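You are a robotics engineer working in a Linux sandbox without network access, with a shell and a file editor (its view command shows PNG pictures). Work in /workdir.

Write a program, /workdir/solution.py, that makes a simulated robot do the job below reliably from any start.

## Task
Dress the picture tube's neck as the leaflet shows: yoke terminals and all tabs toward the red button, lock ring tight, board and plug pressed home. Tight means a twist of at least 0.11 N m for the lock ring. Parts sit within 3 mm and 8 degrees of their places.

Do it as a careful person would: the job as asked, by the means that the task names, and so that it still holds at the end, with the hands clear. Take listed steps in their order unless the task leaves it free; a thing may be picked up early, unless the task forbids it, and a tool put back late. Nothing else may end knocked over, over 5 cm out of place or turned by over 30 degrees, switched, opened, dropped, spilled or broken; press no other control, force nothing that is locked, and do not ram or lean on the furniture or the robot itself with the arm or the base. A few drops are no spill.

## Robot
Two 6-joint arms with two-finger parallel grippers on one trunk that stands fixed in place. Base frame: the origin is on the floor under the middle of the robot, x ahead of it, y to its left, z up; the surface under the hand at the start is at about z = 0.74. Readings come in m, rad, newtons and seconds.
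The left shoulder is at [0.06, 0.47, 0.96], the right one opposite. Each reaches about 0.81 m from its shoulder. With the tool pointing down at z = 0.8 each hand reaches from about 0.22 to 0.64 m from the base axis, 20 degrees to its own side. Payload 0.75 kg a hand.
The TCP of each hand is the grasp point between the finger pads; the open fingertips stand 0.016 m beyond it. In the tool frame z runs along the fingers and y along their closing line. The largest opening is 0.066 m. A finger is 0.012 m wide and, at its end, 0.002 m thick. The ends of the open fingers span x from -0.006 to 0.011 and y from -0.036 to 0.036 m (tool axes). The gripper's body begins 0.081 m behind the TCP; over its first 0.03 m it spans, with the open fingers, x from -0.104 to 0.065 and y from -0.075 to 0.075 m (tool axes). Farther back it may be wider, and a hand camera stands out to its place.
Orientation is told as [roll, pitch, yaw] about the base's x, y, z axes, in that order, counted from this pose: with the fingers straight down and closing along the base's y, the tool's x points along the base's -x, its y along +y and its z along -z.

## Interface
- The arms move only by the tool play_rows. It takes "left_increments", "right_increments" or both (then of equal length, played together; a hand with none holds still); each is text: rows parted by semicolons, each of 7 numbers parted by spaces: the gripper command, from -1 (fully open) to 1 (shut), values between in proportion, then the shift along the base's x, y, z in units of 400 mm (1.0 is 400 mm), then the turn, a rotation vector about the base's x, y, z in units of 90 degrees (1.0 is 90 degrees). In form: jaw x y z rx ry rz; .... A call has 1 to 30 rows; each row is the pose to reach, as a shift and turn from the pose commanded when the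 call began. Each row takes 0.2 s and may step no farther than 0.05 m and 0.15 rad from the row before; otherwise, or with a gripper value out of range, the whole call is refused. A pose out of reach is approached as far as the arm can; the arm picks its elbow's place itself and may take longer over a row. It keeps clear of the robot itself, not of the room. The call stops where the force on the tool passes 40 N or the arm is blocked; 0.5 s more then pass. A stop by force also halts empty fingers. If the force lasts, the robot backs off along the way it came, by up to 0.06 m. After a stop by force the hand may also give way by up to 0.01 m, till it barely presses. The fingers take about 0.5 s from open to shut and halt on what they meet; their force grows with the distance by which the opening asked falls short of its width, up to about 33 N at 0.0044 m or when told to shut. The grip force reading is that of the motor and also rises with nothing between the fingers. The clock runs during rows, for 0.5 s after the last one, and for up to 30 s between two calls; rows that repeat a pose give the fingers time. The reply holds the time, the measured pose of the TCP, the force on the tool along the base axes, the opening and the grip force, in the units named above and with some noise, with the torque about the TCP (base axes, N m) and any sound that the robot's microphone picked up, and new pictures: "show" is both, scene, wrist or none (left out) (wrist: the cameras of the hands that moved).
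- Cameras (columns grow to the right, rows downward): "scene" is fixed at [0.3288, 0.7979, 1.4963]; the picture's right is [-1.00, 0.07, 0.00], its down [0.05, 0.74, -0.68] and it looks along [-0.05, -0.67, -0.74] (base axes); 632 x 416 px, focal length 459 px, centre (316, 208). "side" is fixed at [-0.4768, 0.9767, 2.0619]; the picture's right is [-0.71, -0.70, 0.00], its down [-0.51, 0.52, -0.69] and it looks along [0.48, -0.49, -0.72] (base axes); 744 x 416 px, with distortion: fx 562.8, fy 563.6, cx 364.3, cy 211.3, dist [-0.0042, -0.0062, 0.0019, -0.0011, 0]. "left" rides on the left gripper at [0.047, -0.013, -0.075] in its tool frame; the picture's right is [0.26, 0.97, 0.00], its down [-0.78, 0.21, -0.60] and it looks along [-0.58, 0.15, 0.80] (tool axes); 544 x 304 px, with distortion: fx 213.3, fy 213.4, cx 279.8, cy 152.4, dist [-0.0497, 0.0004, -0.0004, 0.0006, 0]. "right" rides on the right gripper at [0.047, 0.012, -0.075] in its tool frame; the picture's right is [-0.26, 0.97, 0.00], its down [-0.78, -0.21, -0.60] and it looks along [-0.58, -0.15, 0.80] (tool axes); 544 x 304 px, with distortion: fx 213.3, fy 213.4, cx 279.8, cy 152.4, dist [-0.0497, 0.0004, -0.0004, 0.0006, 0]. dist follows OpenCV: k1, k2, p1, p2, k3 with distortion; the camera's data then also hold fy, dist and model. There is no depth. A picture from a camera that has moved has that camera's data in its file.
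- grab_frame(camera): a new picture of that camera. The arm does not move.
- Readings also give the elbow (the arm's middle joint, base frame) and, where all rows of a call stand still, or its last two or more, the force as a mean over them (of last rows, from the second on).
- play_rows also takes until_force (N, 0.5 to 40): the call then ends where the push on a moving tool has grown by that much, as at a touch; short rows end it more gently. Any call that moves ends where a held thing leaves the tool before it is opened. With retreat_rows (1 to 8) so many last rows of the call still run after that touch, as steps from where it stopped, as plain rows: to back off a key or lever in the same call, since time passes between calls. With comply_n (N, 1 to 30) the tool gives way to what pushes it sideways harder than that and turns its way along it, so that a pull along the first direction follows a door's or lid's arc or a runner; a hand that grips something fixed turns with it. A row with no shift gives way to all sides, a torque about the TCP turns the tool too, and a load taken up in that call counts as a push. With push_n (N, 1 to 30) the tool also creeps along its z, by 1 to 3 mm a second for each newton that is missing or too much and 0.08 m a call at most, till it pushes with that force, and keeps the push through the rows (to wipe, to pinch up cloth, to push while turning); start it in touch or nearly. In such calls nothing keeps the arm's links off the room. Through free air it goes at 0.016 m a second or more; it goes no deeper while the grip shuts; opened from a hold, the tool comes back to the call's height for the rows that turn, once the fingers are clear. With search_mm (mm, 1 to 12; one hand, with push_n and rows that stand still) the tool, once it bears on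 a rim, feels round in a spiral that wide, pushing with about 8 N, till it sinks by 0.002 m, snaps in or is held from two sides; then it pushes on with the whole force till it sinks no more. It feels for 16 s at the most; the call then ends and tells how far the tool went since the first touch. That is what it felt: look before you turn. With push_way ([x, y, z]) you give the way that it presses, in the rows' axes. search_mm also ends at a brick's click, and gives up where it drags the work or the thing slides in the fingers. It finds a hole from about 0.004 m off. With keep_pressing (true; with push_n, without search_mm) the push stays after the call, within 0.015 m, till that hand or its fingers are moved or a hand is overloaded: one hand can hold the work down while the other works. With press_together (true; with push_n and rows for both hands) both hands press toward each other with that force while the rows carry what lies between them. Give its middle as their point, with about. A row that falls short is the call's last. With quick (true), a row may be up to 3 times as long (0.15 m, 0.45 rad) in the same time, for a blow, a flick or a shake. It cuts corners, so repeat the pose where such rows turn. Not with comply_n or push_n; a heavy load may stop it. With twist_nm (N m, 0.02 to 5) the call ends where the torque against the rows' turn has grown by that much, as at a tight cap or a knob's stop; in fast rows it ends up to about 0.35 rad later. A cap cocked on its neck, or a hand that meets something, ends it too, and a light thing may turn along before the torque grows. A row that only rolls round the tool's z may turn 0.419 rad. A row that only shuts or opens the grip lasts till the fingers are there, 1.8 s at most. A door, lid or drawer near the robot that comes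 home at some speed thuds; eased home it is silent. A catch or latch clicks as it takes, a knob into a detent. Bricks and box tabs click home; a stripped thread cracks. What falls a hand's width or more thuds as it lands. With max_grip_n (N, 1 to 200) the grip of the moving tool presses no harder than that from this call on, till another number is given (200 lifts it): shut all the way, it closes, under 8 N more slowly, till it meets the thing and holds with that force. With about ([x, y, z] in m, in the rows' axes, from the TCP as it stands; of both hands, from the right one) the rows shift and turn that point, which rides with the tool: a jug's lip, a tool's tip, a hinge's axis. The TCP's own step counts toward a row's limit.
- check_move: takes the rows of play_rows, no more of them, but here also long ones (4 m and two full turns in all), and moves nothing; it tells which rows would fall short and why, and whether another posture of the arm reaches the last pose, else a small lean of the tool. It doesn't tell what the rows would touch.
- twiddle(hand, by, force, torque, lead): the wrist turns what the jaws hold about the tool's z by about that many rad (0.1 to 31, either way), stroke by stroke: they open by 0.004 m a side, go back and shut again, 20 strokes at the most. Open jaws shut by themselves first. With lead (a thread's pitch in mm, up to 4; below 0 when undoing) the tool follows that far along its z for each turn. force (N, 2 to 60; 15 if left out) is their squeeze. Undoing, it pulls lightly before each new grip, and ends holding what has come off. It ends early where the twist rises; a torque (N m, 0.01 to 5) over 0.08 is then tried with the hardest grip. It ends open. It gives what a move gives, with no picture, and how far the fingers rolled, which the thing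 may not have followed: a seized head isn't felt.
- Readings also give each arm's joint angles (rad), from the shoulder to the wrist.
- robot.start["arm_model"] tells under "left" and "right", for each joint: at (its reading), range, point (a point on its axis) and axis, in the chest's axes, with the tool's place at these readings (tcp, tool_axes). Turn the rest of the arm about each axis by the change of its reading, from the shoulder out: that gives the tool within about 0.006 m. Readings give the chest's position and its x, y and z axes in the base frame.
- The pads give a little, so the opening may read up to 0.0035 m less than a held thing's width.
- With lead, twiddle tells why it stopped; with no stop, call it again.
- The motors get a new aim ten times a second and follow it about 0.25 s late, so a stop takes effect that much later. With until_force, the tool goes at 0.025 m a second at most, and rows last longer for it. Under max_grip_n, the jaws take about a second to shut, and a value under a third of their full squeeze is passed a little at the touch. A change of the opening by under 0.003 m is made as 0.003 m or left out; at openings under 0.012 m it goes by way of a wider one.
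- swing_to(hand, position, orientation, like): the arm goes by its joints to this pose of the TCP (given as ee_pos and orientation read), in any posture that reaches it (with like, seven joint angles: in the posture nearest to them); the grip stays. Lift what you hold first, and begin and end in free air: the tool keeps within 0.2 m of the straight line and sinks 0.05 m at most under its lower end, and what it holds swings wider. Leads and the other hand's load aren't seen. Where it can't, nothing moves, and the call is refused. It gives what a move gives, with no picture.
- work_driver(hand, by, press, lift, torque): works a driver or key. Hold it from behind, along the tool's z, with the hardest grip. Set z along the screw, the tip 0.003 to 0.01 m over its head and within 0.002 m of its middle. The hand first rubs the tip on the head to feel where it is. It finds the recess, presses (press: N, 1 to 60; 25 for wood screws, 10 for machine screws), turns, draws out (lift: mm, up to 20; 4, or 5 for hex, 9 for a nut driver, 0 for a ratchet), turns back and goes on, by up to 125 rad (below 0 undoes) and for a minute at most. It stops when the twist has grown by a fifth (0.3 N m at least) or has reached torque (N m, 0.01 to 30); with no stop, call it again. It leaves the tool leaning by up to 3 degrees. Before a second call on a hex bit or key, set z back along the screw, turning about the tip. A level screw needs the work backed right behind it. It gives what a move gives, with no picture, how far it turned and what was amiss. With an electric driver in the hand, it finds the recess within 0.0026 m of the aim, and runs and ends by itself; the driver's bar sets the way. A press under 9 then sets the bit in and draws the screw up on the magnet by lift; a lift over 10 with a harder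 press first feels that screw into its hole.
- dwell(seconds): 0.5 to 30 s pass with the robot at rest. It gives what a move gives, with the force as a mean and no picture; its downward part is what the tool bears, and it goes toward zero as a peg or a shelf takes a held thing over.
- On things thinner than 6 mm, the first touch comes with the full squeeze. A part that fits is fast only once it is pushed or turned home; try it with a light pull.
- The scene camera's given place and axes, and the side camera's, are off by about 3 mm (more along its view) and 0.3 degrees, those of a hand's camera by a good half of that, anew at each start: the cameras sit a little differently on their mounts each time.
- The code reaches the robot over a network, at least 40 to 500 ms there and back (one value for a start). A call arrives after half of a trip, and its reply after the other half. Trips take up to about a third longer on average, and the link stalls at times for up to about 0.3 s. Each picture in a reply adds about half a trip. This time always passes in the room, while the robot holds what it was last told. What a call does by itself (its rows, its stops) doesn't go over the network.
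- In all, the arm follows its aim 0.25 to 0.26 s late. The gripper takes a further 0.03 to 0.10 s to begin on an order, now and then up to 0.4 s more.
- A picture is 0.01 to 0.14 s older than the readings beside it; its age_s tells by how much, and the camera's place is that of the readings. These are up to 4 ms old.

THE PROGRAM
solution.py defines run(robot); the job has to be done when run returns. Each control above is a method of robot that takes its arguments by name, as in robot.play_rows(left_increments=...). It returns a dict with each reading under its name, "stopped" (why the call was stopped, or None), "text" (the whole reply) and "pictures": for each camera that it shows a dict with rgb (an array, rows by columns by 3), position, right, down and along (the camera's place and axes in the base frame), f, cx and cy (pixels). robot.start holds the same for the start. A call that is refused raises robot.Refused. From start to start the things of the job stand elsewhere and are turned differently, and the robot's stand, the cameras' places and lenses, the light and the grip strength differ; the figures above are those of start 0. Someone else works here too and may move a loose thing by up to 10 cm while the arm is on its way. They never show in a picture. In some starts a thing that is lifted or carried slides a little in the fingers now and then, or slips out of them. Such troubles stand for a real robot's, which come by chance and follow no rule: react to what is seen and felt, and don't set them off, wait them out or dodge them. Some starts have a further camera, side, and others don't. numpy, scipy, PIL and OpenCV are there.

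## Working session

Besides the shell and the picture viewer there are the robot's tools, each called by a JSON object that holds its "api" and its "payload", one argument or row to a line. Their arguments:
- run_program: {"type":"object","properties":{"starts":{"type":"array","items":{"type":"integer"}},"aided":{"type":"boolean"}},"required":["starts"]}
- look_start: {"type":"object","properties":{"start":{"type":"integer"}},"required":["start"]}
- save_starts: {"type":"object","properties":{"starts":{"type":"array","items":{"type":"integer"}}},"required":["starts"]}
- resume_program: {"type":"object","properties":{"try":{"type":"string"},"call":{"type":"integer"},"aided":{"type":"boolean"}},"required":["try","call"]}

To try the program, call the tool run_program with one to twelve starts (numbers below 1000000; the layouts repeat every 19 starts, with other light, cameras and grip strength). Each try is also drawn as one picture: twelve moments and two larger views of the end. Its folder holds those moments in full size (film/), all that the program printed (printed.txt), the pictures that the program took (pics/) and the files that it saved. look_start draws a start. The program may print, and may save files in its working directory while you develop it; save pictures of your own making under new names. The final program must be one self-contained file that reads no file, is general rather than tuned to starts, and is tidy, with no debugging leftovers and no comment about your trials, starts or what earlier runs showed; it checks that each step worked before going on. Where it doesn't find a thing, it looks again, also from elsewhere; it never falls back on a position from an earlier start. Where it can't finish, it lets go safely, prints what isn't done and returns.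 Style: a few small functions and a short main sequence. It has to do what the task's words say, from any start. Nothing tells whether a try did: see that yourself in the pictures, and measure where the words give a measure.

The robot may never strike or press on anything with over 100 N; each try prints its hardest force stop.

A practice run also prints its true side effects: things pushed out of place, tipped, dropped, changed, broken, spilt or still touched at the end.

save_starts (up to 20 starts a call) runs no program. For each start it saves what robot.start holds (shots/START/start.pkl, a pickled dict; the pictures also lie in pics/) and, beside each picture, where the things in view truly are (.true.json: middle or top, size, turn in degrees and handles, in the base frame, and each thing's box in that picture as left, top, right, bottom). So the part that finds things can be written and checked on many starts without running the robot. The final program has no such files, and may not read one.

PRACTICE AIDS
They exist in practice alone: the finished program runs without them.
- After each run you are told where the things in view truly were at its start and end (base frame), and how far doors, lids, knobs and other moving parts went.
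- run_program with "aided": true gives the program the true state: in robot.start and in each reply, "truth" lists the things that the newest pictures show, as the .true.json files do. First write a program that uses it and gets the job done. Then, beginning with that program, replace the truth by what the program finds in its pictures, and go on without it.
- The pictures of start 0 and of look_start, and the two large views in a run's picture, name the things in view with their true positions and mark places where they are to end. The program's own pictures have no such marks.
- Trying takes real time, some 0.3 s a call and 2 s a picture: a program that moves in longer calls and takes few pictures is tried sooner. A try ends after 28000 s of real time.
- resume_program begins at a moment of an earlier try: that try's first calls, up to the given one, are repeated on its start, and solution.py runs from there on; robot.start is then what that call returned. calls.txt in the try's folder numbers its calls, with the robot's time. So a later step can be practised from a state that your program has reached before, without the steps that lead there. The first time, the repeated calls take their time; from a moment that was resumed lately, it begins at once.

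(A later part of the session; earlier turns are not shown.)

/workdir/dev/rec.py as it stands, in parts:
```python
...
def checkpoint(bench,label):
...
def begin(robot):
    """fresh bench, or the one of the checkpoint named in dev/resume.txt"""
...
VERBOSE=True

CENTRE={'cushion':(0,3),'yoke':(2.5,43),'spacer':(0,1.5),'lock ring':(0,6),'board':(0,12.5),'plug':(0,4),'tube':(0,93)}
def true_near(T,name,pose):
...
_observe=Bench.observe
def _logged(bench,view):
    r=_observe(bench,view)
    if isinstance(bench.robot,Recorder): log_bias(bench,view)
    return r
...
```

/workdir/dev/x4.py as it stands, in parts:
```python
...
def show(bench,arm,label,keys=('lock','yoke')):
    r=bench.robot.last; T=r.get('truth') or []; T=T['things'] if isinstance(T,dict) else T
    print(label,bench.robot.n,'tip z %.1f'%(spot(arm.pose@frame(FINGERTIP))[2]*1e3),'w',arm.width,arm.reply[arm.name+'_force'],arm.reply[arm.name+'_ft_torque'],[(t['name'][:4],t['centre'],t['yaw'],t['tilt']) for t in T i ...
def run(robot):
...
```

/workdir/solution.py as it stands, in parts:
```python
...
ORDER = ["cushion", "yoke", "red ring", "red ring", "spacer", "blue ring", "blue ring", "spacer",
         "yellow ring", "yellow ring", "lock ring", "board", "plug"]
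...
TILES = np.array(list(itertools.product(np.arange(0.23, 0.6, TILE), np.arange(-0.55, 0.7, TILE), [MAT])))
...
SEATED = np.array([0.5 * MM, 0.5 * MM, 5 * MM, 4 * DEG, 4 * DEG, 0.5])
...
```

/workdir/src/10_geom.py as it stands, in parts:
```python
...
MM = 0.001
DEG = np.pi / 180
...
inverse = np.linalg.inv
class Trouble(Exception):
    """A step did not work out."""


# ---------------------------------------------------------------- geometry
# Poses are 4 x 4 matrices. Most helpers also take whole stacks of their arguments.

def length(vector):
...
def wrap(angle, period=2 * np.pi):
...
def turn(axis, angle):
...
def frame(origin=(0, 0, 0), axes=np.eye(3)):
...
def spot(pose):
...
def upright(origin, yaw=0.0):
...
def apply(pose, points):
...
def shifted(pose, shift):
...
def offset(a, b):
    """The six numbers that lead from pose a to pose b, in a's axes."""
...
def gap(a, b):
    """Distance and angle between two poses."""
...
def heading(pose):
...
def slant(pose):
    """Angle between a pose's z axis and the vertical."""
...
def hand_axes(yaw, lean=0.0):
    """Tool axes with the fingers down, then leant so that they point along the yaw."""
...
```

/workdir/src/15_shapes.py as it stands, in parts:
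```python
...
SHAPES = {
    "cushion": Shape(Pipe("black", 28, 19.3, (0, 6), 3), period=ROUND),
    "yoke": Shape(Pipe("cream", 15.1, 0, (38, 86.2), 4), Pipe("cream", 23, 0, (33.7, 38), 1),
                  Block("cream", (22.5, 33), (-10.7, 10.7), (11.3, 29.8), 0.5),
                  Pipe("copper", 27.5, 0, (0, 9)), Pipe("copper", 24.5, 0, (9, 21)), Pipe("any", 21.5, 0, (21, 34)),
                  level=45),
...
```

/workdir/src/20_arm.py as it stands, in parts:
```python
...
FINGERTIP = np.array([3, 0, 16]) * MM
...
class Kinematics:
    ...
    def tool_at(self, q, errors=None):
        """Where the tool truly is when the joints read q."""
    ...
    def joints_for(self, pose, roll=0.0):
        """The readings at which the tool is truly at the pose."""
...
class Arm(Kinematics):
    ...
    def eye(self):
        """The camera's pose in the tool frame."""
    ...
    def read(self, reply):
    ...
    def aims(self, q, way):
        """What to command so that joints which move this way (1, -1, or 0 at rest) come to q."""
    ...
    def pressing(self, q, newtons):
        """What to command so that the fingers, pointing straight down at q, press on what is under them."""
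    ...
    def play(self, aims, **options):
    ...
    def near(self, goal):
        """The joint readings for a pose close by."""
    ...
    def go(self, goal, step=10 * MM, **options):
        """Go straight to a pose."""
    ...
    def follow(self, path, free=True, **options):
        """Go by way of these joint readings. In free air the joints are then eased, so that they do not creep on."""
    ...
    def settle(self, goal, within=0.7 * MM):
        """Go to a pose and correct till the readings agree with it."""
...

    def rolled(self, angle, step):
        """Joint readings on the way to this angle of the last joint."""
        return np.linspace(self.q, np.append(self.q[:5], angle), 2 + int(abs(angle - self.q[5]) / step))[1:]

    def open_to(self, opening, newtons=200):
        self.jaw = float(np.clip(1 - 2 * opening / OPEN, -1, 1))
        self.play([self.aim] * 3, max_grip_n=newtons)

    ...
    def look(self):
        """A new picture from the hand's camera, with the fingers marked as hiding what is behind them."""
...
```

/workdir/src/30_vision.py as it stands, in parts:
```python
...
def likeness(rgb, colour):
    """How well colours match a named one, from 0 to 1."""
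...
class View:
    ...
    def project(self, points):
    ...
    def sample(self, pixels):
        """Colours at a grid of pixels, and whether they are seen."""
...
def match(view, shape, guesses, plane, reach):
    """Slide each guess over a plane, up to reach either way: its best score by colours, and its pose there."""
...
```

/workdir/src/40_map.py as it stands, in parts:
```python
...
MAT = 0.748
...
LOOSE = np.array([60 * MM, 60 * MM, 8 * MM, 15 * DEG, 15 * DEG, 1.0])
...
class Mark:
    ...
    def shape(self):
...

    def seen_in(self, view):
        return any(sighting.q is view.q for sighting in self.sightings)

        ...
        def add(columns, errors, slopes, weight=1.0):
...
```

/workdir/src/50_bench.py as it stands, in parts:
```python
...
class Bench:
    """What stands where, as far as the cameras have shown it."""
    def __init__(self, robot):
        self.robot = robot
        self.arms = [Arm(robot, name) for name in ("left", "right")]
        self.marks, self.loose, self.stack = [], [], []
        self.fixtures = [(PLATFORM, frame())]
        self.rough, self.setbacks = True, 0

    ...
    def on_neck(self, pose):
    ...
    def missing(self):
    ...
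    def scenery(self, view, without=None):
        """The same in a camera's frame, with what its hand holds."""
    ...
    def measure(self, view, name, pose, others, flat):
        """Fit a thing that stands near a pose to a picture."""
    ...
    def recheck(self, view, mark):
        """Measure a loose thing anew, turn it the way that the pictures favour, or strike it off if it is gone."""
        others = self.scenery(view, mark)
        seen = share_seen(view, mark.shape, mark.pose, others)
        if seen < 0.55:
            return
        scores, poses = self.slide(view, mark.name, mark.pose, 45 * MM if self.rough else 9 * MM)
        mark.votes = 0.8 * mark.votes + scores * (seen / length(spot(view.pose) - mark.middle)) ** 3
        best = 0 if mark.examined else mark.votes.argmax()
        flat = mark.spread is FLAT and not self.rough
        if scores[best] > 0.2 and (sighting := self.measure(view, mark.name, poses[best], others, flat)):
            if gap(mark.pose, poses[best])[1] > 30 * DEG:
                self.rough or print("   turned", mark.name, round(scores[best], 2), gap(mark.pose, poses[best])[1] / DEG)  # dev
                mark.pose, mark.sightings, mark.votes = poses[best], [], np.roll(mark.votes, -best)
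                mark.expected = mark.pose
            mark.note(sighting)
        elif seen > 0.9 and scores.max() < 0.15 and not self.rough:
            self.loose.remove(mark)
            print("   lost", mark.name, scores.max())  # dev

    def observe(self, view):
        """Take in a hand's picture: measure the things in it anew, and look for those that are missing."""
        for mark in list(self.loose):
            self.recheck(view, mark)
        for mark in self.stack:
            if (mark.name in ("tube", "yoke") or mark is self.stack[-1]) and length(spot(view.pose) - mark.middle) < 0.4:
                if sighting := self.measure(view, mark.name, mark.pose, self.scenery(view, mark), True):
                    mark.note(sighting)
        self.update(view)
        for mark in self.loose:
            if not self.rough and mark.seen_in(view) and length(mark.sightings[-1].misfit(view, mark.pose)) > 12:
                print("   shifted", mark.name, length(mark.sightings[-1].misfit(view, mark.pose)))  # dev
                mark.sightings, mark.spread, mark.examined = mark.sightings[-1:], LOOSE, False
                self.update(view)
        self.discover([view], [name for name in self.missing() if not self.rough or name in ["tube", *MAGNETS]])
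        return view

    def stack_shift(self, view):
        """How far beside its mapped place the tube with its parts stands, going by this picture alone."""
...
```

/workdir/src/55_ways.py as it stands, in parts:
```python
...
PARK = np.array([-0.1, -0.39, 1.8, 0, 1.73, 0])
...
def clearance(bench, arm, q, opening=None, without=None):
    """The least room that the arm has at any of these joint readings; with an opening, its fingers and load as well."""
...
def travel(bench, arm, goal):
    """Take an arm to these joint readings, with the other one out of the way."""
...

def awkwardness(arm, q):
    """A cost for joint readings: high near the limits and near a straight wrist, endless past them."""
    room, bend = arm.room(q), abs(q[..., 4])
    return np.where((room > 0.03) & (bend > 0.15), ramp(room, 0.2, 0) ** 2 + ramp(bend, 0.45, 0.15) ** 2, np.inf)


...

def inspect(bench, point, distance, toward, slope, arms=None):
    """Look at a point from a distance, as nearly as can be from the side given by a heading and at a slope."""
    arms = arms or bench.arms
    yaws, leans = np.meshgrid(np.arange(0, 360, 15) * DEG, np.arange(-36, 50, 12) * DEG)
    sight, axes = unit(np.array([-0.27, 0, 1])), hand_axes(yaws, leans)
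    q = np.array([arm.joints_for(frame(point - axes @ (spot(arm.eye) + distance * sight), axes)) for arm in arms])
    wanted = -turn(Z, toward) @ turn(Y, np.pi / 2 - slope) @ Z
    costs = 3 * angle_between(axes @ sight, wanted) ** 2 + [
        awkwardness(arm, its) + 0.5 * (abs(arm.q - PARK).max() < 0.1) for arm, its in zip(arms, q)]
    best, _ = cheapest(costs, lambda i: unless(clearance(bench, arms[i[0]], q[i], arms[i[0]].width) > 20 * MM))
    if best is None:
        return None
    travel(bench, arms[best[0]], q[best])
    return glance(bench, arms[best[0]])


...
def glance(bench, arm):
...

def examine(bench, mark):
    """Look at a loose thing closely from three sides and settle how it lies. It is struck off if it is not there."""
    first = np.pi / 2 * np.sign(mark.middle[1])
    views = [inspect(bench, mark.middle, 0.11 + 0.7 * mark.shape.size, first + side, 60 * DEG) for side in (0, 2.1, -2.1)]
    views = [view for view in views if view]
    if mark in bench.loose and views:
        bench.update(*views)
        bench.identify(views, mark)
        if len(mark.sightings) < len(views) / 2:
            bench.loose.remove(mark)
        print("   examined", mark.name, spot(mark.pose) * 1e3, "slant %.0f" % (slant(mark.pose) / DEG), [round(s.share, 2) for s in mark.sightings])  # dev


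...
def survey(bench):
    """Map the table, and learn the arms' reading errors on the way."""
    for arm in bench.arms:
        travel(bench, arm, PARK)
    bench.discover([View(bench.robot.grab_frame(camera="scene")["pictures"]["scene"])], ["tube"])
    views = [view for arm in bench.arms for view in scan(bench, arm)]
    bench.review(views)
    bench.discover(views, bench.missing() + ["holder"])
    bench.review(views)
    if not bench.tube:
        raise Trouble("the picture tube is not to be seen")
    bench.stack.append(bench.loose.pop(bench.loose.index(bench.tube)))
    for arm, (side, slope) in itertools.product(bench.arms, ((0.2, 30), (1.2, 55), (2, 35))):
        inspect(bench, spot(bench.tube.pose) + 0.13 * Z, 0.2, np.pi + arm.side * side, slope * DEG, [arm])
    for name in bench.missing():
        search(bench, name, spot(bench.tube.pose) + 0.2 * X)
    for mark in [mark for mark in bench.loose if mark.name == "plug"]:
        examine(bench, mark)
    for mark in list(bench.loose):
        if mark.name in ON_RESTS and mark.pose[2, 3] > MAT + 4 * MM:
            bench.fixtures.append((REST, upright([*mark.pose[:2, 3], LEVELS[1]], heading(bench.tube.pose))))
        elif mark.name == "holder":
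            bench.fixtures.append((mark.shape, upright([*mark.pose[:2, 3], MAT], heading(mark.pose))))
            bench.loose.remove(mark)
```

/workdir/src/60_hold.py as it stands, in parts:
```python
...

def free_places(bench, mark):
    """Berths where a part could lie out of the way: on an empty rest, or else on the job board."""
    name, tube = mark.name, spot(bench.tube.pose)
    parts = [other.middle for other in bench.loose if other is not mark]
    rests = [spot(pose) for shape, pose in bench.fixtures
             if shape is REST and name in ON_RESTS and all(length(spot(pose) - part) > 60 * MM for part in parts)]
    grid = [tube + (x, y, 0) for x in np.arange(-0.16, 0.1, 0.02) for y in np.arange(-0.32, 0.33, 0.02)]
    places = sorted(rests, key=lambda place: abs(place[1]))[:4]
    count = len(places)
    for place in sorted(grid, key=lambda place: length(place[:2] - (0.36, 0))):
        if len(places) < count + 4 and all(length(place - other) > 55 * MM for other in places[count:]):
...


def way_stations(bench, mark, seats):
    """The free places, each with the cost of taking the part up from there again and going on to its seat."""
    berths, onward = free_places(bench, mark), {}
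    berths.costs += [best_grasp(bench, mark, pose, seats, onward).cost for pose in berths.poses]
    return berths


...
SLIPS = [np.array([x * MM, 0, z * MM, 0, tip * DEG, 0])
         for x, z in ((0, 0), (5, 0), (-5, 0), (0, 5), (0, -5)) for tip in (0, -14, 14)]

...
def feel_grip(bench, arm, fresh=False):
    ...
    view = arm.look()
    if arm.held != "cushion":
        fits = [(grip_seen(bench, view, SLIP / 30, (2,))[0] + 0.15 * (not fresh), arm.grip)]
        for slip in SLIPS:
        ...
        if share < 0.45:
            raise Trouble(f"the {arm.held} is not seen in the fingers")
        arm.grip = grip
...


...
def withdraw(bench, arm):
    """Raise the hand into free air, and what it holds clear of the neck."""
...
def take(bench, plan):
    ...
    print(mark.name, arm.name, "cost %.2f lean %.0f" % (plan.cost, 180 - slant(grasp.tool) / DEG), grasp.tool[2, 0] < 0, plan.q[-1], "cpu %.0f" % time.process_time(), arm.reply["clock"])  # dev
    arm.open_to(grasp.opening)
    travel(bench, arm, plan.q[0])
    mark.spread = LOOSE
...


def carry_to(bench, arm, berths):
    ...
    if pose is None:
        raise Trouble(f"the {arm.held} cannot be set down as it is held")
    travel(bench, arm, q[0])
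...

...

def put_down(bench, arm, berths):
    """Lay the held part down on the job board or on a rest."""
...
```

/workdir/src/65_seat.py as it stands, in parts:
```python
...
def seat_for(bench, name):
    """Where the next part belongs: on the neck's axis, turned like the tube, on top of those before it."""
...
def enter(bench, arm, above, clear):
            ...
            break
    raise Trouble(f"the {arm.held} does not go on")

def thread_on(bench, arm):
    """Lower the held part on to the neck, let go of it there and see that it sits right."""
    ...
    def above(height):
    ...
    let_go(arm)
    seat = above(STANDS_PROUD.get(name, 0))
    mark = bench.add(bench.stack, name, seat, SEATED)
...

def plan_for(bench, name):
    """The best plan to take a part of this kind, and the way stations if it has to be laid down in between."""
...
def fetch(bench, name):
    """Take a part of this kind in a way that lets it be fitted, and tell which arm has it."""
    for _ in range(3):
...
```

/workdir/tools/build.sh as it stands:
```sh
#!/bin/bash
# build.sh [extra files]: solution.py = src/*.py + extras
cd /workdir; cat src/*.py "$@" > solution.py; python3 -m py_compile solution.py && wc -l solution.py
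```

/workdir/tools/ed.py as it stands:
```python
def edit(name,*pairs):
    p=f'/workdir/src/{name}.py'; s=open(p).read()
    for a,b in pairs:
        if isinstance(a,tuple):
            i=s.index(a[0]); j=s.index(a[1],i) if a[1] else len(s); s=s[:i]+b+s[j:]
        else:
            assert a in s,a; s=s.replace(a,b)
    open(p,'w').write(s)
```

```bash
cd /workdir; cat > src/70_finish.py <<'E'


# ---------------------------------------------------------------- screwing down and pressing home

PRESS = 15  # newtons on the lock ring; the yoke then turns along only at about twice the twist that is asked for
WIDE = 0.054


def plumb(bench, point, height):
    """The tool pose with a point of it on the neck's axis: fingers straight down, camera on the button's side."""
    return bench.tube.pose @ frame((height - bench.tube.pose[2, 3]) * Z, hand_axes(np.pi)) @ frame(-point)


def come_down(bench, point, height, opening):
    """Bring the better placed hand down the neck's axis. Tells which it is and its pose there."""
    over = plumb(bench, point, bench.top + 25 * MM)
    arm = min(bench.arms, key=lambda arm: (awkwardness(arm, arm.joints_for(over)), length(arm.shoulder - spot(over))))
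    arm.open_to(opening)
    travel(bench, arm, arm.joints_for(over))
    for level in (bench.top + 8 * MM, height):
        shift = bench.stack_shift(glance(bench, arm))
        arm.settle(goal := shifted(plumb(bench, point, level), shift))
    return arm, goal


def stroke(arm, place, angle, newtons, **options):
    """Grip the lock ring and turn it clockwise, pressing on it. Tells whether the turn went all the way."""
    arm.roll(-arm.side * angle / 2)
    arm.settle(arm.tool_at(np.append(arm.near(place)[:5], arm.q[5])))
    arm.open_to(0)
    if abs(arm.width - 0.041) > 3 * MM:
        arm.open_to(WIDE)
        raise Trouble("the fingers did not close on the lock ring")
    path = np.linspace(arm.q, arm.q + arm.side * angle * np.eye(6)[5], 3 + int(abs(angle) / 0.13))
    arm.play([arm.pressing(path[0], newtons)] * 3)
    done = arm.play([arm.pressing(q, newtons) for q in (*path, path[-1])], **options)
    print("   stroke %.0f" % (angle / DEG), done, "rolled %.0f" % (arm.side * (arm.q[5] - path[0, 5]) / DEG), arm.reply[arm.name + "_force"], arm.reply[arm.name + "_ft_torque"], arm.width, "tip %.1f" % (spot(arm.pose @ frame(FINGERTIP))[2] * 1e3))  # dev
    arm.play([arm.aims(arm.q, 0)] * 2)
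    arm.open_to(WIDE)
    return done


def tab_angles(bench):
    """How far the terminals and each tab stand clockwise from the red button."""
    return np.array([wrap(heading(bench.tube.pose) - heading(mark.pose)) for mark in bench.stack
                     if mark.name in ("yoke", *MAGNETS)])


def follow_tabs(bench, arm, place):
    """Find the uppermost tab and tell how far it has gone clockwise. All under it is taken to have gone along."""
    top, angles = bench.stack[-2], np.arange(-180, 180) * DEG
    for side in (0, 2.1, -2.1):
        arm.roll(wrap(arm.joints_for(place @ upright(0 * Z, side + tab_angles(bench)[-1]))[5]))
        view = arm.look()
        points = apply(inverse(view.pose) @ top.pose, turn(Z, angles) @ (np.array([29, 0, 3]) * MM))
        rgb, seen = view.sample(view.project(points)[None])
        scores = ndimage.uniform_filter1d((likeness(rgb, "yellow") * seen)[0], 21, mode="wrap")
        pose = top.pose @ upright(0 * Z, angles[scores.argmax()])
        if scores.max() > 0.6 and (sighting := bench.measure(view, top.name, pose, bench.scenery(view, top), True)):
            angle = wrap(heading(view.pose @ sighting.pose) - heading(top.pose))
            print("   tabs", side, round(scores.max(), 2), angles[scores.argmax()] / DEG, round(angle / DEG, 1), round(sighting.share, 2))  # dev
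            for mark in bench.stack[2:]:
                mark.reset(mark.pose @ upright(0 * Z, angle))
            return -angle
    raise Trouble("the tabs are not to be seen")


def screw_down(bench, arm, place):
    """Turn the lock ring till it is so tight that it takes the tabs along, against the friction of the press."""
    free = True
    for _ in range(24):
        free = stroke(arm, place, 2.9, PRESS, twist_nm=0.15) if free else stroke(arm, place, 16 * DEG, PRESS)
        if follow_tabs(bench, arm, place) > 7 * DEG:
            return
    raise Trouble("the lock ring does not get tight")


def true_up(bench, arm, place):
    """Turn the locked parts back with no press, then forward to the button in a last tightening stroke."""
    def error():
        return (tab_angles(bench).max() + tab_angles(bench).min()) / 2

    for _ in range(12):
        if error() > -7 * DEG:
            stroke(arm, place, max(-error() - 13 * DEG, -2.9), 0)
            follow_tabs(bench, arm, place)
        else:
            stroke(arm, place, min(2 * DEG - error(), 2.9), PRESS)
            if follow_tabs(bench, arm, place) > 4 * DEG and abs(error()) < 1.6 * DEG:
                return
    raise Trouble("the tabs do not come to the red button")


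def tighten(bench, mark):
    """Screw the lock ring tight and leave the terminals and tabs toward the red button."""
    seat = bench.stack[-2].expected[2, 3] + bench.stack[-2].shape.height
    for attempt in range(3):
        arm, place = come_down(bench, FINGERTIP * Z, seat + 5.5 * MM, WIDE)
        if attempt == 0:
            screw_down(bench, arm, place)
        true_up(bench, arm, place)
        mark.reset(frame([*mark.pose[:2, 3], seat], mark.pose[:3, :3]))
        withdraw(bench, arm)
        for side in (-0.5, 0.5):
            inspect(bench, spot(bench.tube.pose) + 0.13 * Z, 0.14, heading(bench.tube.pose) + side, 30 * DEG, wholly=True)
        print("   tight", (mark.pose[2, 3] - seat) * 1e3, tab_angles(bench) / DEG, [len(m.sightings) for m in bench.stack])  # dev
        if abs(tab_angles(bench).max() + tab_angles(bench).min()) < 4 * DEG:
            break
    if mark.pose[2, 3] > seat + 2 * MM:
        raise Trouble("the lock ring is tight before it is down")


def press_home(bench, mark):
    """Press the board or the plug down with shut fingertips till it snaps in."""
    top = bench.top
    arm, place = come_down(bench, FINGERTIP, top + 1.5 * MM, 0)
    q = arm.near(shifted(place, -2 * MM * Z))
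    for newtons in range(8, 50, 4):
        done = arm.play([arm.pressing(q, newtons)] * 3)
        print("   press", newtons, arm.reply[arm.name + "_force"], offset(place, arm.pose)[:3] * 1e3, arm.sounds)  # dev
        if not done or snapped(bench) or gap(arm.pose, place)[0] > 8 * MM:
            break
    arm.play([arm.aims(arm.q, 0)] * 2)
    withdraw(bench, arm)
    if not snapped(bench):
        raise Trouble(f"the {mark.name} does not snap in")
    mark.reset(shifted(mark.pose, -STANDS_PROUD[mark.name] * Z))
    glance(bench, arm)


def snapped(bench):
    return any(word in arm.sounds for arm in bench.arms for word in ("snap", "click"))


# ---------------------------------------------------------------- the job

FINISH = {"lock ring": tighten, "board": press_home, "plug": press_home}


def recover(bench):
    """Get the hands into free air, and find out whether they still hold anything."""
    for arm in bench.arms:
        if arm.held and arm.width < 3 * MM:
            note_loss(bench, arm)
        if bench.tube and clearance(bench, arm, arm.q, arm.width) < 12 * MM:
            withdraw(bench, arm)


def place_part(bench, name):
    """Get a part of this kind to its seat, from wherever it is now."""
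    arm = next((arm for arm in bench.arms if arm.held), None) or fetch(bench, name)
    if arm:
        try:
            thread_on(bench, arm)
        except BadGrip:
            put_down(bench, arm, free_places(bench, arm.held))
            raise


def fit_part(bench, index):
    """Fit the part with this place in the order. After a setback, take stock and try again."""
    name = ORDER[index]
    for arm in bench.arms:
        arm.sounds = ""
    for bench.setbacks in range(10):
        try:
            recover(bench)
            while len(bench.stack) < index + 2:
                place_part(bench, name)
            if name in FINISH:
                FINISH[name](bench, bench.stack[-1])
            return
        except Trouble as trouble:
            print(f"Setback: {trouble}.")
    raise Trouble(f"the {name} could not be fitted")


def stand_clear(bench):
    """Lay down what the hands still hold, and take them away."""
    for step in (recover, lay_down_all, park):
        try:
            step(bench)
        except Trouble as trouble:
            print(f"While standing clear: {trouble}.")


def lay_down_all(bench):
    for arm in bench.arms:
        if arm.held:
            put_down(bench, arm, free_places(bench, arm.held))


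def run(robot):
    bench, fitted = Bench(robot), 0
    try:
        survey(bench)
        for fitted in range(len(ORDER)):
            fit_part(bench, fitted)
        print("The neck is dressed.")
    except Trouble as trouble:
        print(f"Stopped: {trouble}. Not done: {', '.join(ORDER[fitted:])}.")
    stand_clear(bench)
E
python3 - <<'E'
exec(open('tools/ed.py').read())
edit('10_geom',('''    """A step did not work out."""
''','''    """A step did not work out."""


class BadGrip(Trouble):
    """The held part has to be laid down and taken anew."""
'''))
edit('20_arm',(('    def rolled(self','    def open_to'),'''    def roll(self, angle):
        """Turn the last joint to this angle."""
        path = np.linspace(self.q, np.append(self.q[:5], angle), 2 + int(abs(angle - self.q[5]) / 0.13))[1:]
        for part in np.array_split(path, 1 + len(path) // 23):
            self.follow(part)

'''))
edit('40_map',('''    def seen_in(self''','''    def reset(self, pose):
        """Start afresh at another pose."""
        self.pose, self.expected, self.sightings = pose, pose, []

    def seen_in(self'''))
edit('50_bench',('self.rough, self.setbacks = True, 0','self.rough, self.setbacks, self.last_seen = True, 0, TILES.mean(0)'),
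('''                mark.pose, mark.sightings, mark.votes = poses[best], [], np.roll(mark.votes, -best)
                mark.expected = mark.pose
''','''                mark.reset(poses[best])
                mark.votes = np.roll(mark.votes, -best)
'''),
('''    def observe(self, view):
        """Take in a hand's picture: measure the things in it anew, and look for those that are missing."""''',
'''    def observe(self, view, wholly=False):
        """Take in a hand's picture: measure the things in it anew, and look for those that are missing.
        Of the parts on the neck only the yoke and the uppermost are measured, unless the stack is wanted wholly."""'''),
('''            if (mark.name in ("tube", "yoke") or mark is self.stack[-1]) and length(spot(view.pose) - mark.middle) < 0.4:''',
'''            wanted = mark.name in ("tube", "yoke") or mark is self.stack[-1] or wholly and mark.name in MAGNETS
            if wanted and length(spot(view.pose) - mark.middle) < 0.4:'''))
edit('55_ways',('def inspect(bench, point, distance, toward, slope, arms=None):','def inspect(bench, point, distance, toward, slope, arms=None, wholly=False):'),
('    return glance(bench, arms[best[0]])\n','    return bench.observe(arms[best[0]].look(), wholly)\n'),
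('''def awkwardness(''','''def park(bench):
    for arm in bench.arms:
        travel(bench, arm, PARK)


def awkwardness('''),
('''    for arm in bench.arms:
        travel(bench, arm, PARK)
    bench.discover''','''    park(bench)
    bench.discover'''))
edit('60_hold',
('''def free_places(bench, mark):
    """Berths where a part could lie out of the way: on an empty rest, or else on the job board."""
    name, tube = mark.name, spot(bench.tube.pose)''','''def free_places(bench, name, mark=None):
    """Berths where a part could lie out of the way: on an empty rest, or else on the job board."""
    tube = spot(bench.tube.pose)'''),
('free_places(bench, mark), {}','free_places(bench, mark.name, mark), {}'),
('''         for x, z in ((0, 0), (5, 0), (-5, 0), (0, 5), (0, -5)) for tip in (0, -14, 14)]''',
'''         for tips in ((0, -14, 14), (-28, 28, -45, 45)) for x, z in ((0, 0), (5, 0), (-5, 0), (0, 5), (0, -5)) for tip in tips]'''),
('''    if arm.held != "cushion":
        fits''','''    if arm.held == "cushion":
        guess = inverse(arm.eye) @ arm.grip
        scores, poses = match(view, SHAPES["cushion"], guess[None], guess @ frame(6 * MM * Z), 10 * MM)
        print("   cushion", scores, offset(guess, poses[0]) * 1e3)  # dev
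        if scores[0] < 0.15:
            raise BadGrip("the cushion is not seen in the fingers")
    else:
        fits'''),
('''raise Trouble(f"the {arm.held} is not seen in the fingers")''','''raise BadGrip(f"the {arm.held} is not seen in the fingers")'''),
('''raise Trouble(f"the {arm.held} cannot be set down as it is held")''','''raise BadGrip(f"the {arm.held} cannot be set down as it is held")'''),
('''    arm.open_to(grasp.opening)
    travel(bench, arm, plan.q[0])''','''    bench.last_seen = mark.middle
    arm.open_to(grasp.opening)
    travel(bench, arm, plan.q[0])'''),
('''def put_down(''','''def note_loss(bench, arm):
    """The held part has fallen. Over the neck it may have dropped to its seat."""
    pose = arm.pose @ arm.grip
    if bench.on_neck(pose):
        bench.add(bench.loose, arm.held, seat_for(bench, arm.held), LOOSE)
    bench.last_seen, arm.held = np.append(pose[:2, 3], MAT), None


def put_down('''))
edit('65_seat',
('''    raise Trouble(f"the {arm.held} does not go on")''','''    raise BadGrip(f"the {arm.held} does not go on")'''),
(('    seat = above(STANDS_PROUD.get(name, 0))','def plan_for'),'''    mark = bench.add(bench.stack, name, above(STANDS_PROUD.get(name, 0)), SEATED)
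    arm.go(shifted(arm.pose, 15 * MM * Z))
    glance(bench, arm)
    withdraw(bench, arm)
    glance(bench, arm)
    bench.stack.remove(mark)
    bench.loose.append(mark)
    if not adopt(bench, mark):
        raise Trouble(f"the {name} is not seen to sit right")


def adopt(bench, mark):
    """Count a part as fitted if it is seen at its seat. One that seems lower than that is the part under it."""
    miss = offset(seat_for(bench, mark.name), mark.pose)
    period = 2 * np.pi if mark.name == "board" else mark.shape.period
    spin = wrap(heading(mark.pose) - heading(bench.tube.pose), period) if period else 0
    print("   seated", miss[:3] * 1e3, "tilt %.1f spin %.1f" % (slant(mark.pose) / DEG, spin / DEG), np.array([s.share for s in mark.sightings]))  # dev
    if bench.on_neck(mark.pose) and miss[2] < -2.5 * MM:
        bench.loose.remove(mark)
    elif mark.sightings and length(miss[:2]) < 4 * MM and miss[2] < STANDS_PROUD.get(mark.name, 0) + 2.5 * MM:
        if abs(np.sin(slant(mark.pose))) < 5 * DEG and abs(spin) < 4.5 * DEG:
            bench.loose.remove(mark)
            bench.stack.append(mark)
    return mark in bench.stack


'''),
('''    """Take a part of this kind in a way that lets it be fitted, and tell which arm has it."""''',
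 '''    """Take a part of this kind in a way that lets it be fitted. Tells which arm has it, or None if it is at its seat."""'''),
('''                examine(bench, mark)
        if not any''','''                examine(bench, mark)
            if mark in bench.loose and bench.on_neck(mark.pose) and adopt(bench, mark):
                return None
        if not any'''))
E
cat > dev/r2.py <<'E'

def truth_of(bench,keys):
    T=bench.robot.last.get('truth') or []; T=T['things'] if isinstance(T,dict) else T
    return [(t['name'][:4],t['centre'],t['yaw'],t['tilt']) for t in T if any(k in t['name'] for k in keys)]
def run(robot):
    global VERBOSE; VERBOSE=False
    bench,resumed=begin(robot); fitted=0
    try:
        if not resumed:
            survey(bench)
            print('survey cpu %.0f'%time.process_time(),bench.missing(),spot(bench.tube.pose)*1e3)
        for fitted in range(getattr(bench,'index',0),len(ORDER)):
            bench.index=fitted; checkpoint(bench,ORDER[fitted]); fit_part(bench,fitted)
        print("The neck is dressed.")
    except Trouble as trouble:
        print(f"Stopped: {trouble}. Not done: {', '.join(ORDER[fitted:])}.")
    stand_clear(bench)
    print('end cpu %.0f clock %.0f calls %d'%(time.process_time(),bench.arms[0].reply['clock'],bench.robot.n))
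E
tools/build.sh dev/rec.py dev/r2.py
```

```text
1987 solution.py
```

{"api": "run_program", "payload": {
  "starts": [4,1,7],
  "aided": true
}}

```text
start 4: the program crashed; ended at 75 s after 40 calls; force stops 0; side effects: none; picture: runs/042_start4/film.png
truly, at the start (base frame, m): rubber cushion middle [0.285, 0.36, 0.759], turned -90.0 degrees; deflection yoke middle [0.426, 0.416, 0.791], turned 31.0 degrees; magnet ring middle [0.365, -0.11, 0.758], turned -90.0 degrees; magnet ring middle [0.29, 0.44, 0.758], turned 90.0 degrees; spacer ring middle [0.37, 0.515, 0.757], turned -90.0 degrees; magnet ring middle [0.28, -0.035, 0.758], turned -90.0 degrees; magnet ring middle [0.28, 0.515, 0.758], turned -90.0 degrees; spacer ring middle [0.285, 0.04, 0.757], turned -90.0 degrees; magnet ring middle [0.29, -0.11, 0.758], turned 90.0 degrees; magnet ring middle [0.365, -0.035, 0.758], turned -90.0 degrees; lock ring middle [0.37, 0.04, 0.754], turned -90.0 degrees; neck board middle [0.437, 0.005, 0.76], turned 132.0 degrees; spark gap plug middle [0.38, -0.143, 0.754], turned -82.0 degrees; picture tube middle [0.375, 0.2, 0.841], turned -90.0 degrees; tube job board middle [0.44, 0.2, 0.752], turned -90.0 degrees; tube leaflet middle [0.601, 0.2, 0.881], turned -90.0 degrees
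truly, at the end (base frame, m): rubber cushion middle [0.285, 0.36, 0.759], turned -90.0 degrees; deflection yoke middle [0.426, 0.416, 0.791], turned 31.0 degrees; magnet ring middle [0.365, -0.11, 0.758], turned -90.0 degrees; magnet ring middle [0.29, 0.44, 0.758], turned 90.0 degrees; spacer ring middle [0.37, 0.515, 0.757], turned -90.0 degrees; magnet ring middle [0.28, -0.035, 0.758], turned -90.0 degrees; magnet ring middle [0.28, 0.515, 0.758], turned -90.0 degrees; spacer ring middle [0.285, 0.04, 0.757], turned -90.0 degrees; magnet ring middle [0.29, -0.11, 0.758], turned 90.0 degrees; magnet ring middle [0.365, -0.035, 0.758], turned -90.0 degrees; lock ring middle [0.37, 0.04, 0.754], turned -90.0 degrees; neck board middle [0.437, 0.005, 0.76], turned 132.0 degrees; spark gap plug middle [0.38, -0.143, 0.754], turned -82.0 degrees; picture tube middle [0.375, 0.2, 0.841], turned -90.0 degrees; tube job board middle [0.44, 0.2, 0.752], turned -90.0 degrees; pocket torch middle [0.285, -0.485, 0.787], turned -86.0 degrees
   found yoke 0.67 [424.79 418.7  748.  ] -59.99999999998615
   found holder 0.79 [456.85 -73.16 748.  ] -1.2963391866738299e-14
   found cushion 0.67 [286.01 361.61 756.  ] -1.905537679640196e-15
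   found spacer 0.56 [284.52  41.71 756.  ] -8.34651641419026e-16
   found board 0.55 [437.14   5.65 748.  ] 39.999999999992205
   found lock ring 0.54 [369.48  41.42 748.  ] -4.659541945556758e-16
   found plug 0.52 [ 384.36 -141.6   754.  ] -179.96938375881265
   found spacer 0.52 [370.07 516.19 756.  ] -1.905537679640196e-15
Traceback (most recent call last):
  File "solution.py", line 1979, in run
    survey(bench)
    ~~~~~~^^^^^^^
  File "solution.py", line 1288, in survey
    inspect(bench, spot(bench.tube.pose) + 0.13 * Z, 0.2, np.pi + arm.side * side, slope * DEG, [arm])
    ~~~~~~~^^^^^^^^^^^^^^^^^^^^^^^^^^^^^^^^^^^^^^^^^^^^^^^^^^^^^^^^^^^^^^^^^^^^^^^^^^^^^^^^^^^^^^^^^^^
  File "solution.py", line 1230, in inspect
    return bench.observe(arms[best[0]].look(), wholly)
           ~~~~~~~~~~~~~^^^^^^^^^^^^^^^^^^^^^^^^^^^^^^
TypeError: _logged() takes 2 positional arguments but 3 were given

start 1: the program crashed; ended at 77 s after 42 calls; force stops 0; side effects: none; picture: runs/042_start1/film.png
truly, at the start (base frame, m): rubber cushion middle [0.335, 0.26, 0.759], turned -90.0 degrees; deflection yoke middle [0.478, 0.297, 0.791], turned -19.0 degrees; magnet ring middle [0.415, -0.21, 0.758], turned -90.0 degrees; magnet ring middle [0.34, 0.34, 0.758], turned 90.0 degrees; spacer ring middle [0.42, 0.415, 0.757], turned -90.0 degrees; magnet ring middle [0.33, -0.135, 0.758], turned -90.0 degrees; magnet ring middle [0.33, 0.415, 0.758], turned -90.0 degrees; spacer ring middle [0.335, -0.06, 0.757], turned -90.0 degrees; magnet ring middle [0.34, -0.21, 0.758], turned 90.0 degrees; magnet ring middle [0.415, -0.135, 0.758], turned -90.0 degrees; lock ring middle [0.42, -0.06, 0.754], turned -90.0 degrees; neck board middle [0.492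, -0.087, 0.76], turned -45.0 degrees; spark gap plug middle [0.456, -0.162, 0.754], turned 141.0 degrees; picture tube middle [0.425, 0.1, 0.841], turned -90.0 degrees; tube job board middle [0.49, 0.1, 0.752], turned -90.0 degrees; tube leaflet middle [0.651, 0.1, 0.881], turned -90.0 degrees
truly, at the end (base frame, m): rubber cushion middle [0.335, 0.26, 0.759], turned -90.0 degrees; deflection yoke middle [0.478, 0.297, 0.791], turned -19.0 degrees; magnet ring middle [0.415, -0.21, 0.758], turned -90.0 degrees; magnet ring middle [0.34, 0.34, 0.758], turned 90.0 degrees; spacer ring middle [0.42, 0.415, 0.757], turned -90.0 degrees; magnet ring middle [0.33, -0.135, 0.758], turned -90.0 degrees; magnet ring middle [0.33, 0.415, 0.758], turned -90.0 degrees; spacer ring middle [0.335, -0.06, 0.757], turned -90.0 degrees; magnet ring middle [0.34, -0.21, 0.758], turned 90.0 degrees; magnet ring middle [0.415, -0.135, 0.758], turned -90.0 degrees; lock ring middle [0.42, -0.06, 0.754], turned -90.0 degrees; neck board middle [0.492, -0.087, 0.76], turned -45.0 degrees; spark gap plug middle [0.456, -0.162, 0.754], turned 141.0 degrees; picture tube middle [0.425, 0.1, 0.841], turned -90.0 degrees; tube job board middle [0.49, 0.1, 0.752], turned -90.0 degrees; tube leaflet middle [0.651, 0.1, 0.881], turned -90.0 degrees
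   found yoke 0.71 [488.32 299.68 748.  ] -119.99999999999808
   found holder 0.81 [ 513.35 -176.57  748.  ] -1.823274752555248e-16
   found spacer 0.63 [342.45 -61.83 756.  ] 2.9500318305379073e-15
   found cushion 0.63 [343.22 261.33 756.  ] 1.7424338685963911e-15
   found lock ring 0.58 [427.58 -61.03 748.  ] 2.9500318305379073e-15
   found board 0.54 [498.72 -88.73 748.  ] 39.999999999992205
   found spacer 0.52 [429.37 416.14 756.  ] -1.114805760830503e-15
   found plug 0.48 [ 460.7  -168.12  754.  ] 60.00924512728014
Traceback (most recent call last):
  File "solution.py", line 1979, in run
    survey(bench)
    ~~~~~~^^^^^^^
  File "solution.py", line 1288, in survey
    inspect(bench, spot(bench.tube.pose) + 0.13 * Z, 0.2, np.pi + arm.side * side, slope * DEG, [arm])
    ~~~~~~~^^^^^^^^^^^^^^^^^^^^^^^^^^^^^^^^^^^^^^^^^^^^^^^^^^^^^^^^^^^^^^^^^^^^^^^^^^^^^^^^^^^^^^^^^^^
  File "solution.py", line 1230, in inspect
    return bench.observe(arms[best[0]].look(), wholly)
           ~~~~~~~~~~~~~^^^^^^^^^^^^^^^^^^^^^^^^^^^^^^
TypeError: _logged() takes 2 positional arguments but 3 were given

start 7: the program crashed; ended at 79 s after 41 calls; force stops 0; side effects: none; picture: runs/042_start7/film.png
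truly, at the start (base frame, m): rubber cushion middle [0.285, 0.31, 0.759], turned -90.0 degrees; deflection yoke middle [0.446, 0.496, 0.791], turned 65.0 degrees; magnet ring middle [0.365, -0.16, 0.758], turned -90.0 degrees; magnet ring middle [0.29, 0.39, 0.758], turned 90.0 degrees; spacer ring middle [0.37, 0.465, 0.757], turned -90.0 degrees; magnet ring middle [0.28, -0.085, 0.758], turned -90.0 degrees; magnet ring middle [0.28, 0.465, 0.758], turned -90.0 degrees; spacer ring middle [0.285, -0.01, 0.757], turned -90.0 degrees; magnet ring middle [0.29, -0.16, 0.758], turned 90.0 degrees; magnet ring middle [0.365, -0.085, 0.758], turned -90.0 degrees; lock ring middle [0.347, -0.008, 0.754], turned -111.0 degrees; neck board middle [0.427, 0.007, 0.76], turned -47.0 degrees; spark gap plug middle [0.51, -0.155, 0.754], turned 178.0 degrees; picture tube middle [0.375, 0.15, 0.841], turned -90.0 degrees; tube job board middle [0.44, 0.15, 0.752], turned -90.0 degrees; tube leaflet middle [0.601, 0.15, 0.881], turned -90.0 degrees
truly, at the end (base frame, m): rubber cushion middle [0.285, 0.31, 0.759], turned -90.0 degrees; deflection yoke middle [0.446, 0.496, 0.791], turned 65.0 degrees; magnet ring middle [0.365, -0.16, 0.758], turned -90.0 degrees; magnet ring middle [0.29, 0.39, 0.758], turned 90.0 degrees; spacer ring middle [0.37, 0.465, 0.757], turned -90.0 degrees; magnet ring middle [0.28, -0.085, 0.758], turned -90.0 degrees; magnet ring middle [0.28, 0.465, 0.758], turned -90.0 degrees; spacer ring middle [0.285, -0.01, 0.757], turned -90.0 degrees; magnet ring middle [0.29, -0.16, 0.758], turned 90.0 degrees; magnet ring middle [0.365, -0.085, 0.758], turned -90.0 degrees; lock ring middle [0.347, -0.008, 0.754], turned -111.0 degrees; neck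 board middle [0.427, 0.007, 0.76], turned -47.0 degrees; spark gap plug middle [0.51, -0.155, 0.754], turned 178.0 degrees; picture tube middle [0.375, 0.15, 0.841], turned -90.0 degrees; tube job board middle [0.44, 0.15, 0.752], turned -90.0 degrees; pocket torch middle [0.285, -0.535, 0.787], turned -86.0 degrees
   found yoke 0.72 [439.7 499.8 748. ] -19.999999999997762
   found holder 0.83 [ 455.8  -124.59  748.  ] -1.0026326877931826e-14
   found cushion 0.58 [281.55 312.02 756.  ] 1.3183373097489384e-14
   found spacer 0.58 [282.61  -8.78 756.  ] -7.405841869563377e-16
   found lock ring 0.55 [345.34  -6.99 748.  ] 9.054311390591504e-16
   found spacer 0.55 [365.5  468.21 756.  ] -3.115839454706653e-15
   found board 0.54 [424.08  10.72 748.  ] 39.999999999992205
   found plug 0.38 [ 516.34 -149.55  754.  ] -160.00054598145303
Traceback (most recent call last):
  File "solution.py", line 1979, in run
    survey(bench)
    ~~~~~~^^^^^^^
  File "solution.py", line 1288, in survey
    inspect(bench, spot(bench.tube.pose) + 0.13 * Z, 0.2, np.pi + arm.side * side, slope * DEG, [arm])
    ~~~~~~~^^^^^^^^^^^^^^^^^^^^^^^^^^^^^^^^^^^^^^^^^^^^^^^^^^^^^^^^^^^^^^^^^^^^^^^^^^^^^^^^^^^^^^^^^^^
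  File "solution.py", line 1230, in inspect
    return bench.observe(arms[best[0]].look(), wholly)
           ~~~~~~~~~~~~~^^^^^^^^^^^^^^^^^^^^^^^^^^^^^^
TypeError: _logged() takes 2 positional arguments but 3 were given
```

```bash
cd /workdir; python3 - <<'E'
s=open('dev/rec.py').read()
s=s.replace("def _logged(bench,view):\n    r=_observe(bench,view)","def _logged(bench,view,*a):\n    r=_observe(bench,view,*a)")
open('dev/rec.py','w').write(s)
s=open('dev/r2.py').read()
s='''
import builtins
def print(*a,**k):
    if 'file' in k: return builtins.print(*a,**k)
    with open('log.txt','a') as f: builtins.print(*a,file=f)
    if a and isinstance(a[0],str) and a[0].startswith(('Setback','Stopped','The neck','While','end')): builtins.print(*a)
'''+s
open('dev/r2.py','w').write(s)
E
cat > tools/names.py <<'E'
"""undefined globals and unused top-level names of solution.py"""
import ast,builtins,sys,symtable,re
src=open(sys.argv[1] if len(sys.argv)>1 else '/workdir/solution.py').read()
top=symtable.symtable(src,'s','exec'); defined={s.get_name() for s in top.get_symbols() if s.is_assigned() or s.is_imported() or s.is_namespace()}
used=set()
def walk(t):
    for s in t.get_symbols():
        if s.is_referenced() and (s.is_global() or t is top): used.add(s.get_name())
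        if t is not top and s.is_local() and not s.is_referenced() and not s.is_parameter() and s.get_name()!='_' and t.get_type()=='function' and not any(s.get_name() in c.get_identifiers() for c in t.get_children()): print('unused local',t.get_name(),s.get_name())
    for c in t.get_children(): walk(c)
walk(top)
print('undefined',sorted(used-defined-set(dir(builtins))))
if len(sys.argv)>2:
    print('unused',sorted(defined-used))
    for n in re.findall(r'    def (\w+)',src):
        if len(re.findall(r'\b'+n+r'\b',src))<2: print('unused method',n)
E
tools/build.sh dev/rec.py dev/r2.py; python3 tools/names.py
```

```text
1993 solution.py
unused local __init__ z
unused local __init__ x
unused local distance local
unused local match rgb
unused local match rays
unused local genexpr image
unused local expected_edges keep
unused local missing found
unused local scenery camera
unused local examine first
unused local search view
unused local grasps cost
unused local grasps corner
unused local ways back
unused local free_places tube
unused local free_places parts
unused local free_places yaws
unused local way_stations onward
unused local true_near key
undefined ['self']
```

{"api": "run_program", "payload": {
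  "starts": [4],
  "aided": true
}}

```text
start 4: the program ran to its end; ended at 9099 s after 6243 calls; force stops 0; side effects: none; picture: runs/043_start4/film.png
truly, at the start (base frame, m): rubber cushion middle [0.285, 0.36, 0.759], turned -90.0 degrees; deflection yoke middle [0.426, 0.416, 0.791], turned 31.0 degrees; magnet ring middle [0.365, -0.11, 0.758], turned -90.0 degrees; magnet ring middle [0.29, 0.44, 0.758], turned 90.0 degrees; spacer ring middle [0.37, 0.515, 0.757], turned -90.0 degrees; magnet ring middle [0.28, -0.035, 0.758], turned -90.0 degrees; magnet ring middle [0.28, 0.515, 0.758], turned -90.0 degrees; spacer ring middle [0.285, 0.04, 0.757], turned -90.0 degrees; magnet ring middle [0.29, -0.11, 0.758], turned 90.0 degrees; magnet ring middle [0.365, -0.035, 0.758], turned -90.0 degrees; lock ring middle [0.37, 0.04, 0.754], turned -90.0 degrees; neck board middle [0.437, 0.005, 0.76], turned 132.0 degrees; spark gap plug middle [0.38, -0.143, 0.754], turned -82.0 degrees; picture tube middle [0.375, 0.2, 0.841], turned -90.0 degrees; tube job board middle [0.44, 0.2, 0.752], turned -90.0 degrees; tube leaflet middle [0.601, 0.2, 0.881], turned -90.0 degrees
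truly, at the end (base frame, m): rubber cushion middle [0.374, 0.199, 0.821], turned 119.0 degrees; deflection yoke middle [0.426, 0.416, 0.791], turned 31.0 degrees; magnet ring middle [0.365, -0.11, 0.758], turned -90.0 degrees; magnet ring middle [0.29, 0.44, 0.758], turned 90.0 degrees; spacer ring middle [0.37, 0.515, 0.757], turned -90.0 degrees; magnet ring middle [0.28, -0.035, 0.758], turned -90.0 degrees; magnet ring middle [0.28, 0.515, 0.758], turned -90.0 degrees; spacer ring middle [0.285, 0.04, 0.757], turned -90.0 degrees; magnet ring middle [0.29, -0.11, 0.758], turned 90.0 degrees; magnet ring middle [0.365, -0.035, 0.758], turned -90.0 degrees; lock ring middle [0.37, 0.04, 0.754], turned -90.0 degrees; neck board middle [0.437, 0.005, 0.76], turned 132.0 degrees; spark gap plug middle [0.38, -0.143, 0.754], turned -82.0 degrees; pocket torch middle [0.285, -0.485, 0.787], turned -86.0 degrees; valve carton middle [0.215, -0.485, 0.778], turned -86.0 degrees; screen cloth middle [0.493, -0.586, 0.76], its own corners [[0.377, -0.541, 0.741], [0.424, -0.66, 0.741], [0.558, -0.603, 0.741], [0.504, -0.485, 0.741]], 20% lying open
Setback: the cushion is not seen to sit right.
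Setback: the cushion is not to be had.
Setback: the cushion is not to be had.
Setback: the cushion is not to be had.
Setback: the cushion is not to be had.
Setback: the cushion is not to be had.
Setback: the cushion is not to be had.
Setback: the cushion is not to be had.
Setback: the cushion is not to be had.
Setback: the cushion is not to be had.
Stopped: the cushion could not be fitted. Not done: cushion, yoke, red ring, red ring, spacer, blue ring, blue ring, spacer, yellow ring, yellow ring, lock ring, board, plug.
end cpu 2237 clock 9078 calls 6243
```

```bash
cd /workdir; cut -c1-220 runs/043_start4/log.txt | head -50; du -sh runs; df -h . | tail -1; ls runs/043_start4/pics | wc -l; ls runs/043_start4/pics | head -40 | tail -20
```

```text
   found yoke 0.68 [424.75 418.44 748.  ] -59.99999999998615
   found holder 0.79 [455.48 -73.15 748.  ] 3.4242592111199225e-15
   found cushion 0.68 [284.89 361.61 756.  ] 2.0977675814570094e-16
   found board 0.56 [435.46   5.67 748.  ] 39.9999999999922
   found spacer 0.56 [284.4   40.78 756.  ] -8.713800098219895e-16
   found lock ring 0.55 [368.84  41.41 748.  ] 8.69517447369747e-16
   found spacer 0.53 [370.07 515.55 756.  ] 2.0977675814570094e-16
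   found plug 0.52 [ 383.59 -141.6   754.  ] -179.98130270330526
   examined plug [ 382.32 -142.51  753.03] slant 90 [np.float64(0.95), np.float64(0.83), np.float64(0.97)]
survey cpu 50 [] [374.06 199.93 747.95]
== checkpoint 60 cushion cpu 50
cushion left cost 0.67 lean 40 True [ 0.06  0.49  2.23  0.56  1.01 -2.8 ] cpu 51 82.4
   mark [-0.09 -0.01 -0.24  0.12  0.25 -0.  ] True 0.73
   mark [-0.14 -0.01  0.02  0.05 -0.08 -0.  ] True 0.63
   width 0.0484 0.055 1.9 [-1.29  0.06 -0.    0.18 -0.11  0.3 ]
   cushion [0.58] [ 2.67  1.33  0.    0.   -0.    0.  ]
REFUSED swing_to it found no way there; nothing moved
   cushion [0.59] [ 2.67  1.33  0.    0.   -0.    0.  ]
   miss [-0.29 -0.06  1.49  0.25 -0.14 -0.01] shift [-0.28 -0.42  0.22]
   down [ 1.54  1.87  1.28  0.46 -0.21  0.12] 5.4 [0.3, -0.4, -1.6]
   seated [ 0.15  0.01 -0.03] tilt 0.3 spin 0.0 []
Setback: the cushion is not seen to sit right.
   examined cushion [396.28 199.38 834.15] slant 90 []
REFUSED swing_to it found no way there; nothing moved
REFUSED swing_to it found no way there; nothing moved
Setback: the cushion is not to be had.
REFUSED swing_to it found no way there; nothing moved
REFUSED swing_to it found no way there; nothing moved
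REFUSED swing_to it found no way there; nothing moved
REFUSED swing_to it found no way there; nothing moved
Setback: the cushion is not to be had.
REFUSED swing_to it found no way there; nothing moved
REFUSED swing_to it found no way there; nothing moved
REFUSED swing_to it found no way there; nothing moved
Setback: the cushion is not to be had.
REFUSED swing_to it found no way there; nothing moved
REFUSED swing_to it found no way there; nothing moved
REFUSED swing_to it found no way there; nothing moved
Setback: the cushion is not to be had.
REFUSED swing_to it found no way there; nothing moved
REFUSED swing_to it found no way there; nothing moved
REFUSED swing_to it found no way there; nothing moved
Setback: the cushion is not to be had.
REFUSED swing_to it found no way there; nothing moved
REFUSED swing_to it found no way there; nothing moved
REFUSED swing_to it found no way there; nothing moved
Setback: the cushion is not to be had.
REFUSED swing_to it found no way there; nothing moved
REFUSED swing_to it found no way there; nothing moved
REFUSED swing_to it found no way there; nothing moved
2.4G	runs
/dev/vda        252G  4.4G   77G   6% /
4722
019_left.json
019_left.png
021_left.json
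021_left.png
024_left.json
024_left.png
027_right.json
027_right.png
030_right.json
030_right.png
032_right.json
032_right.png
034_right.json
034_right.png
037_right.json
037_right.png
039_right.json
039_right.png
041_right.json
041_right.png
```

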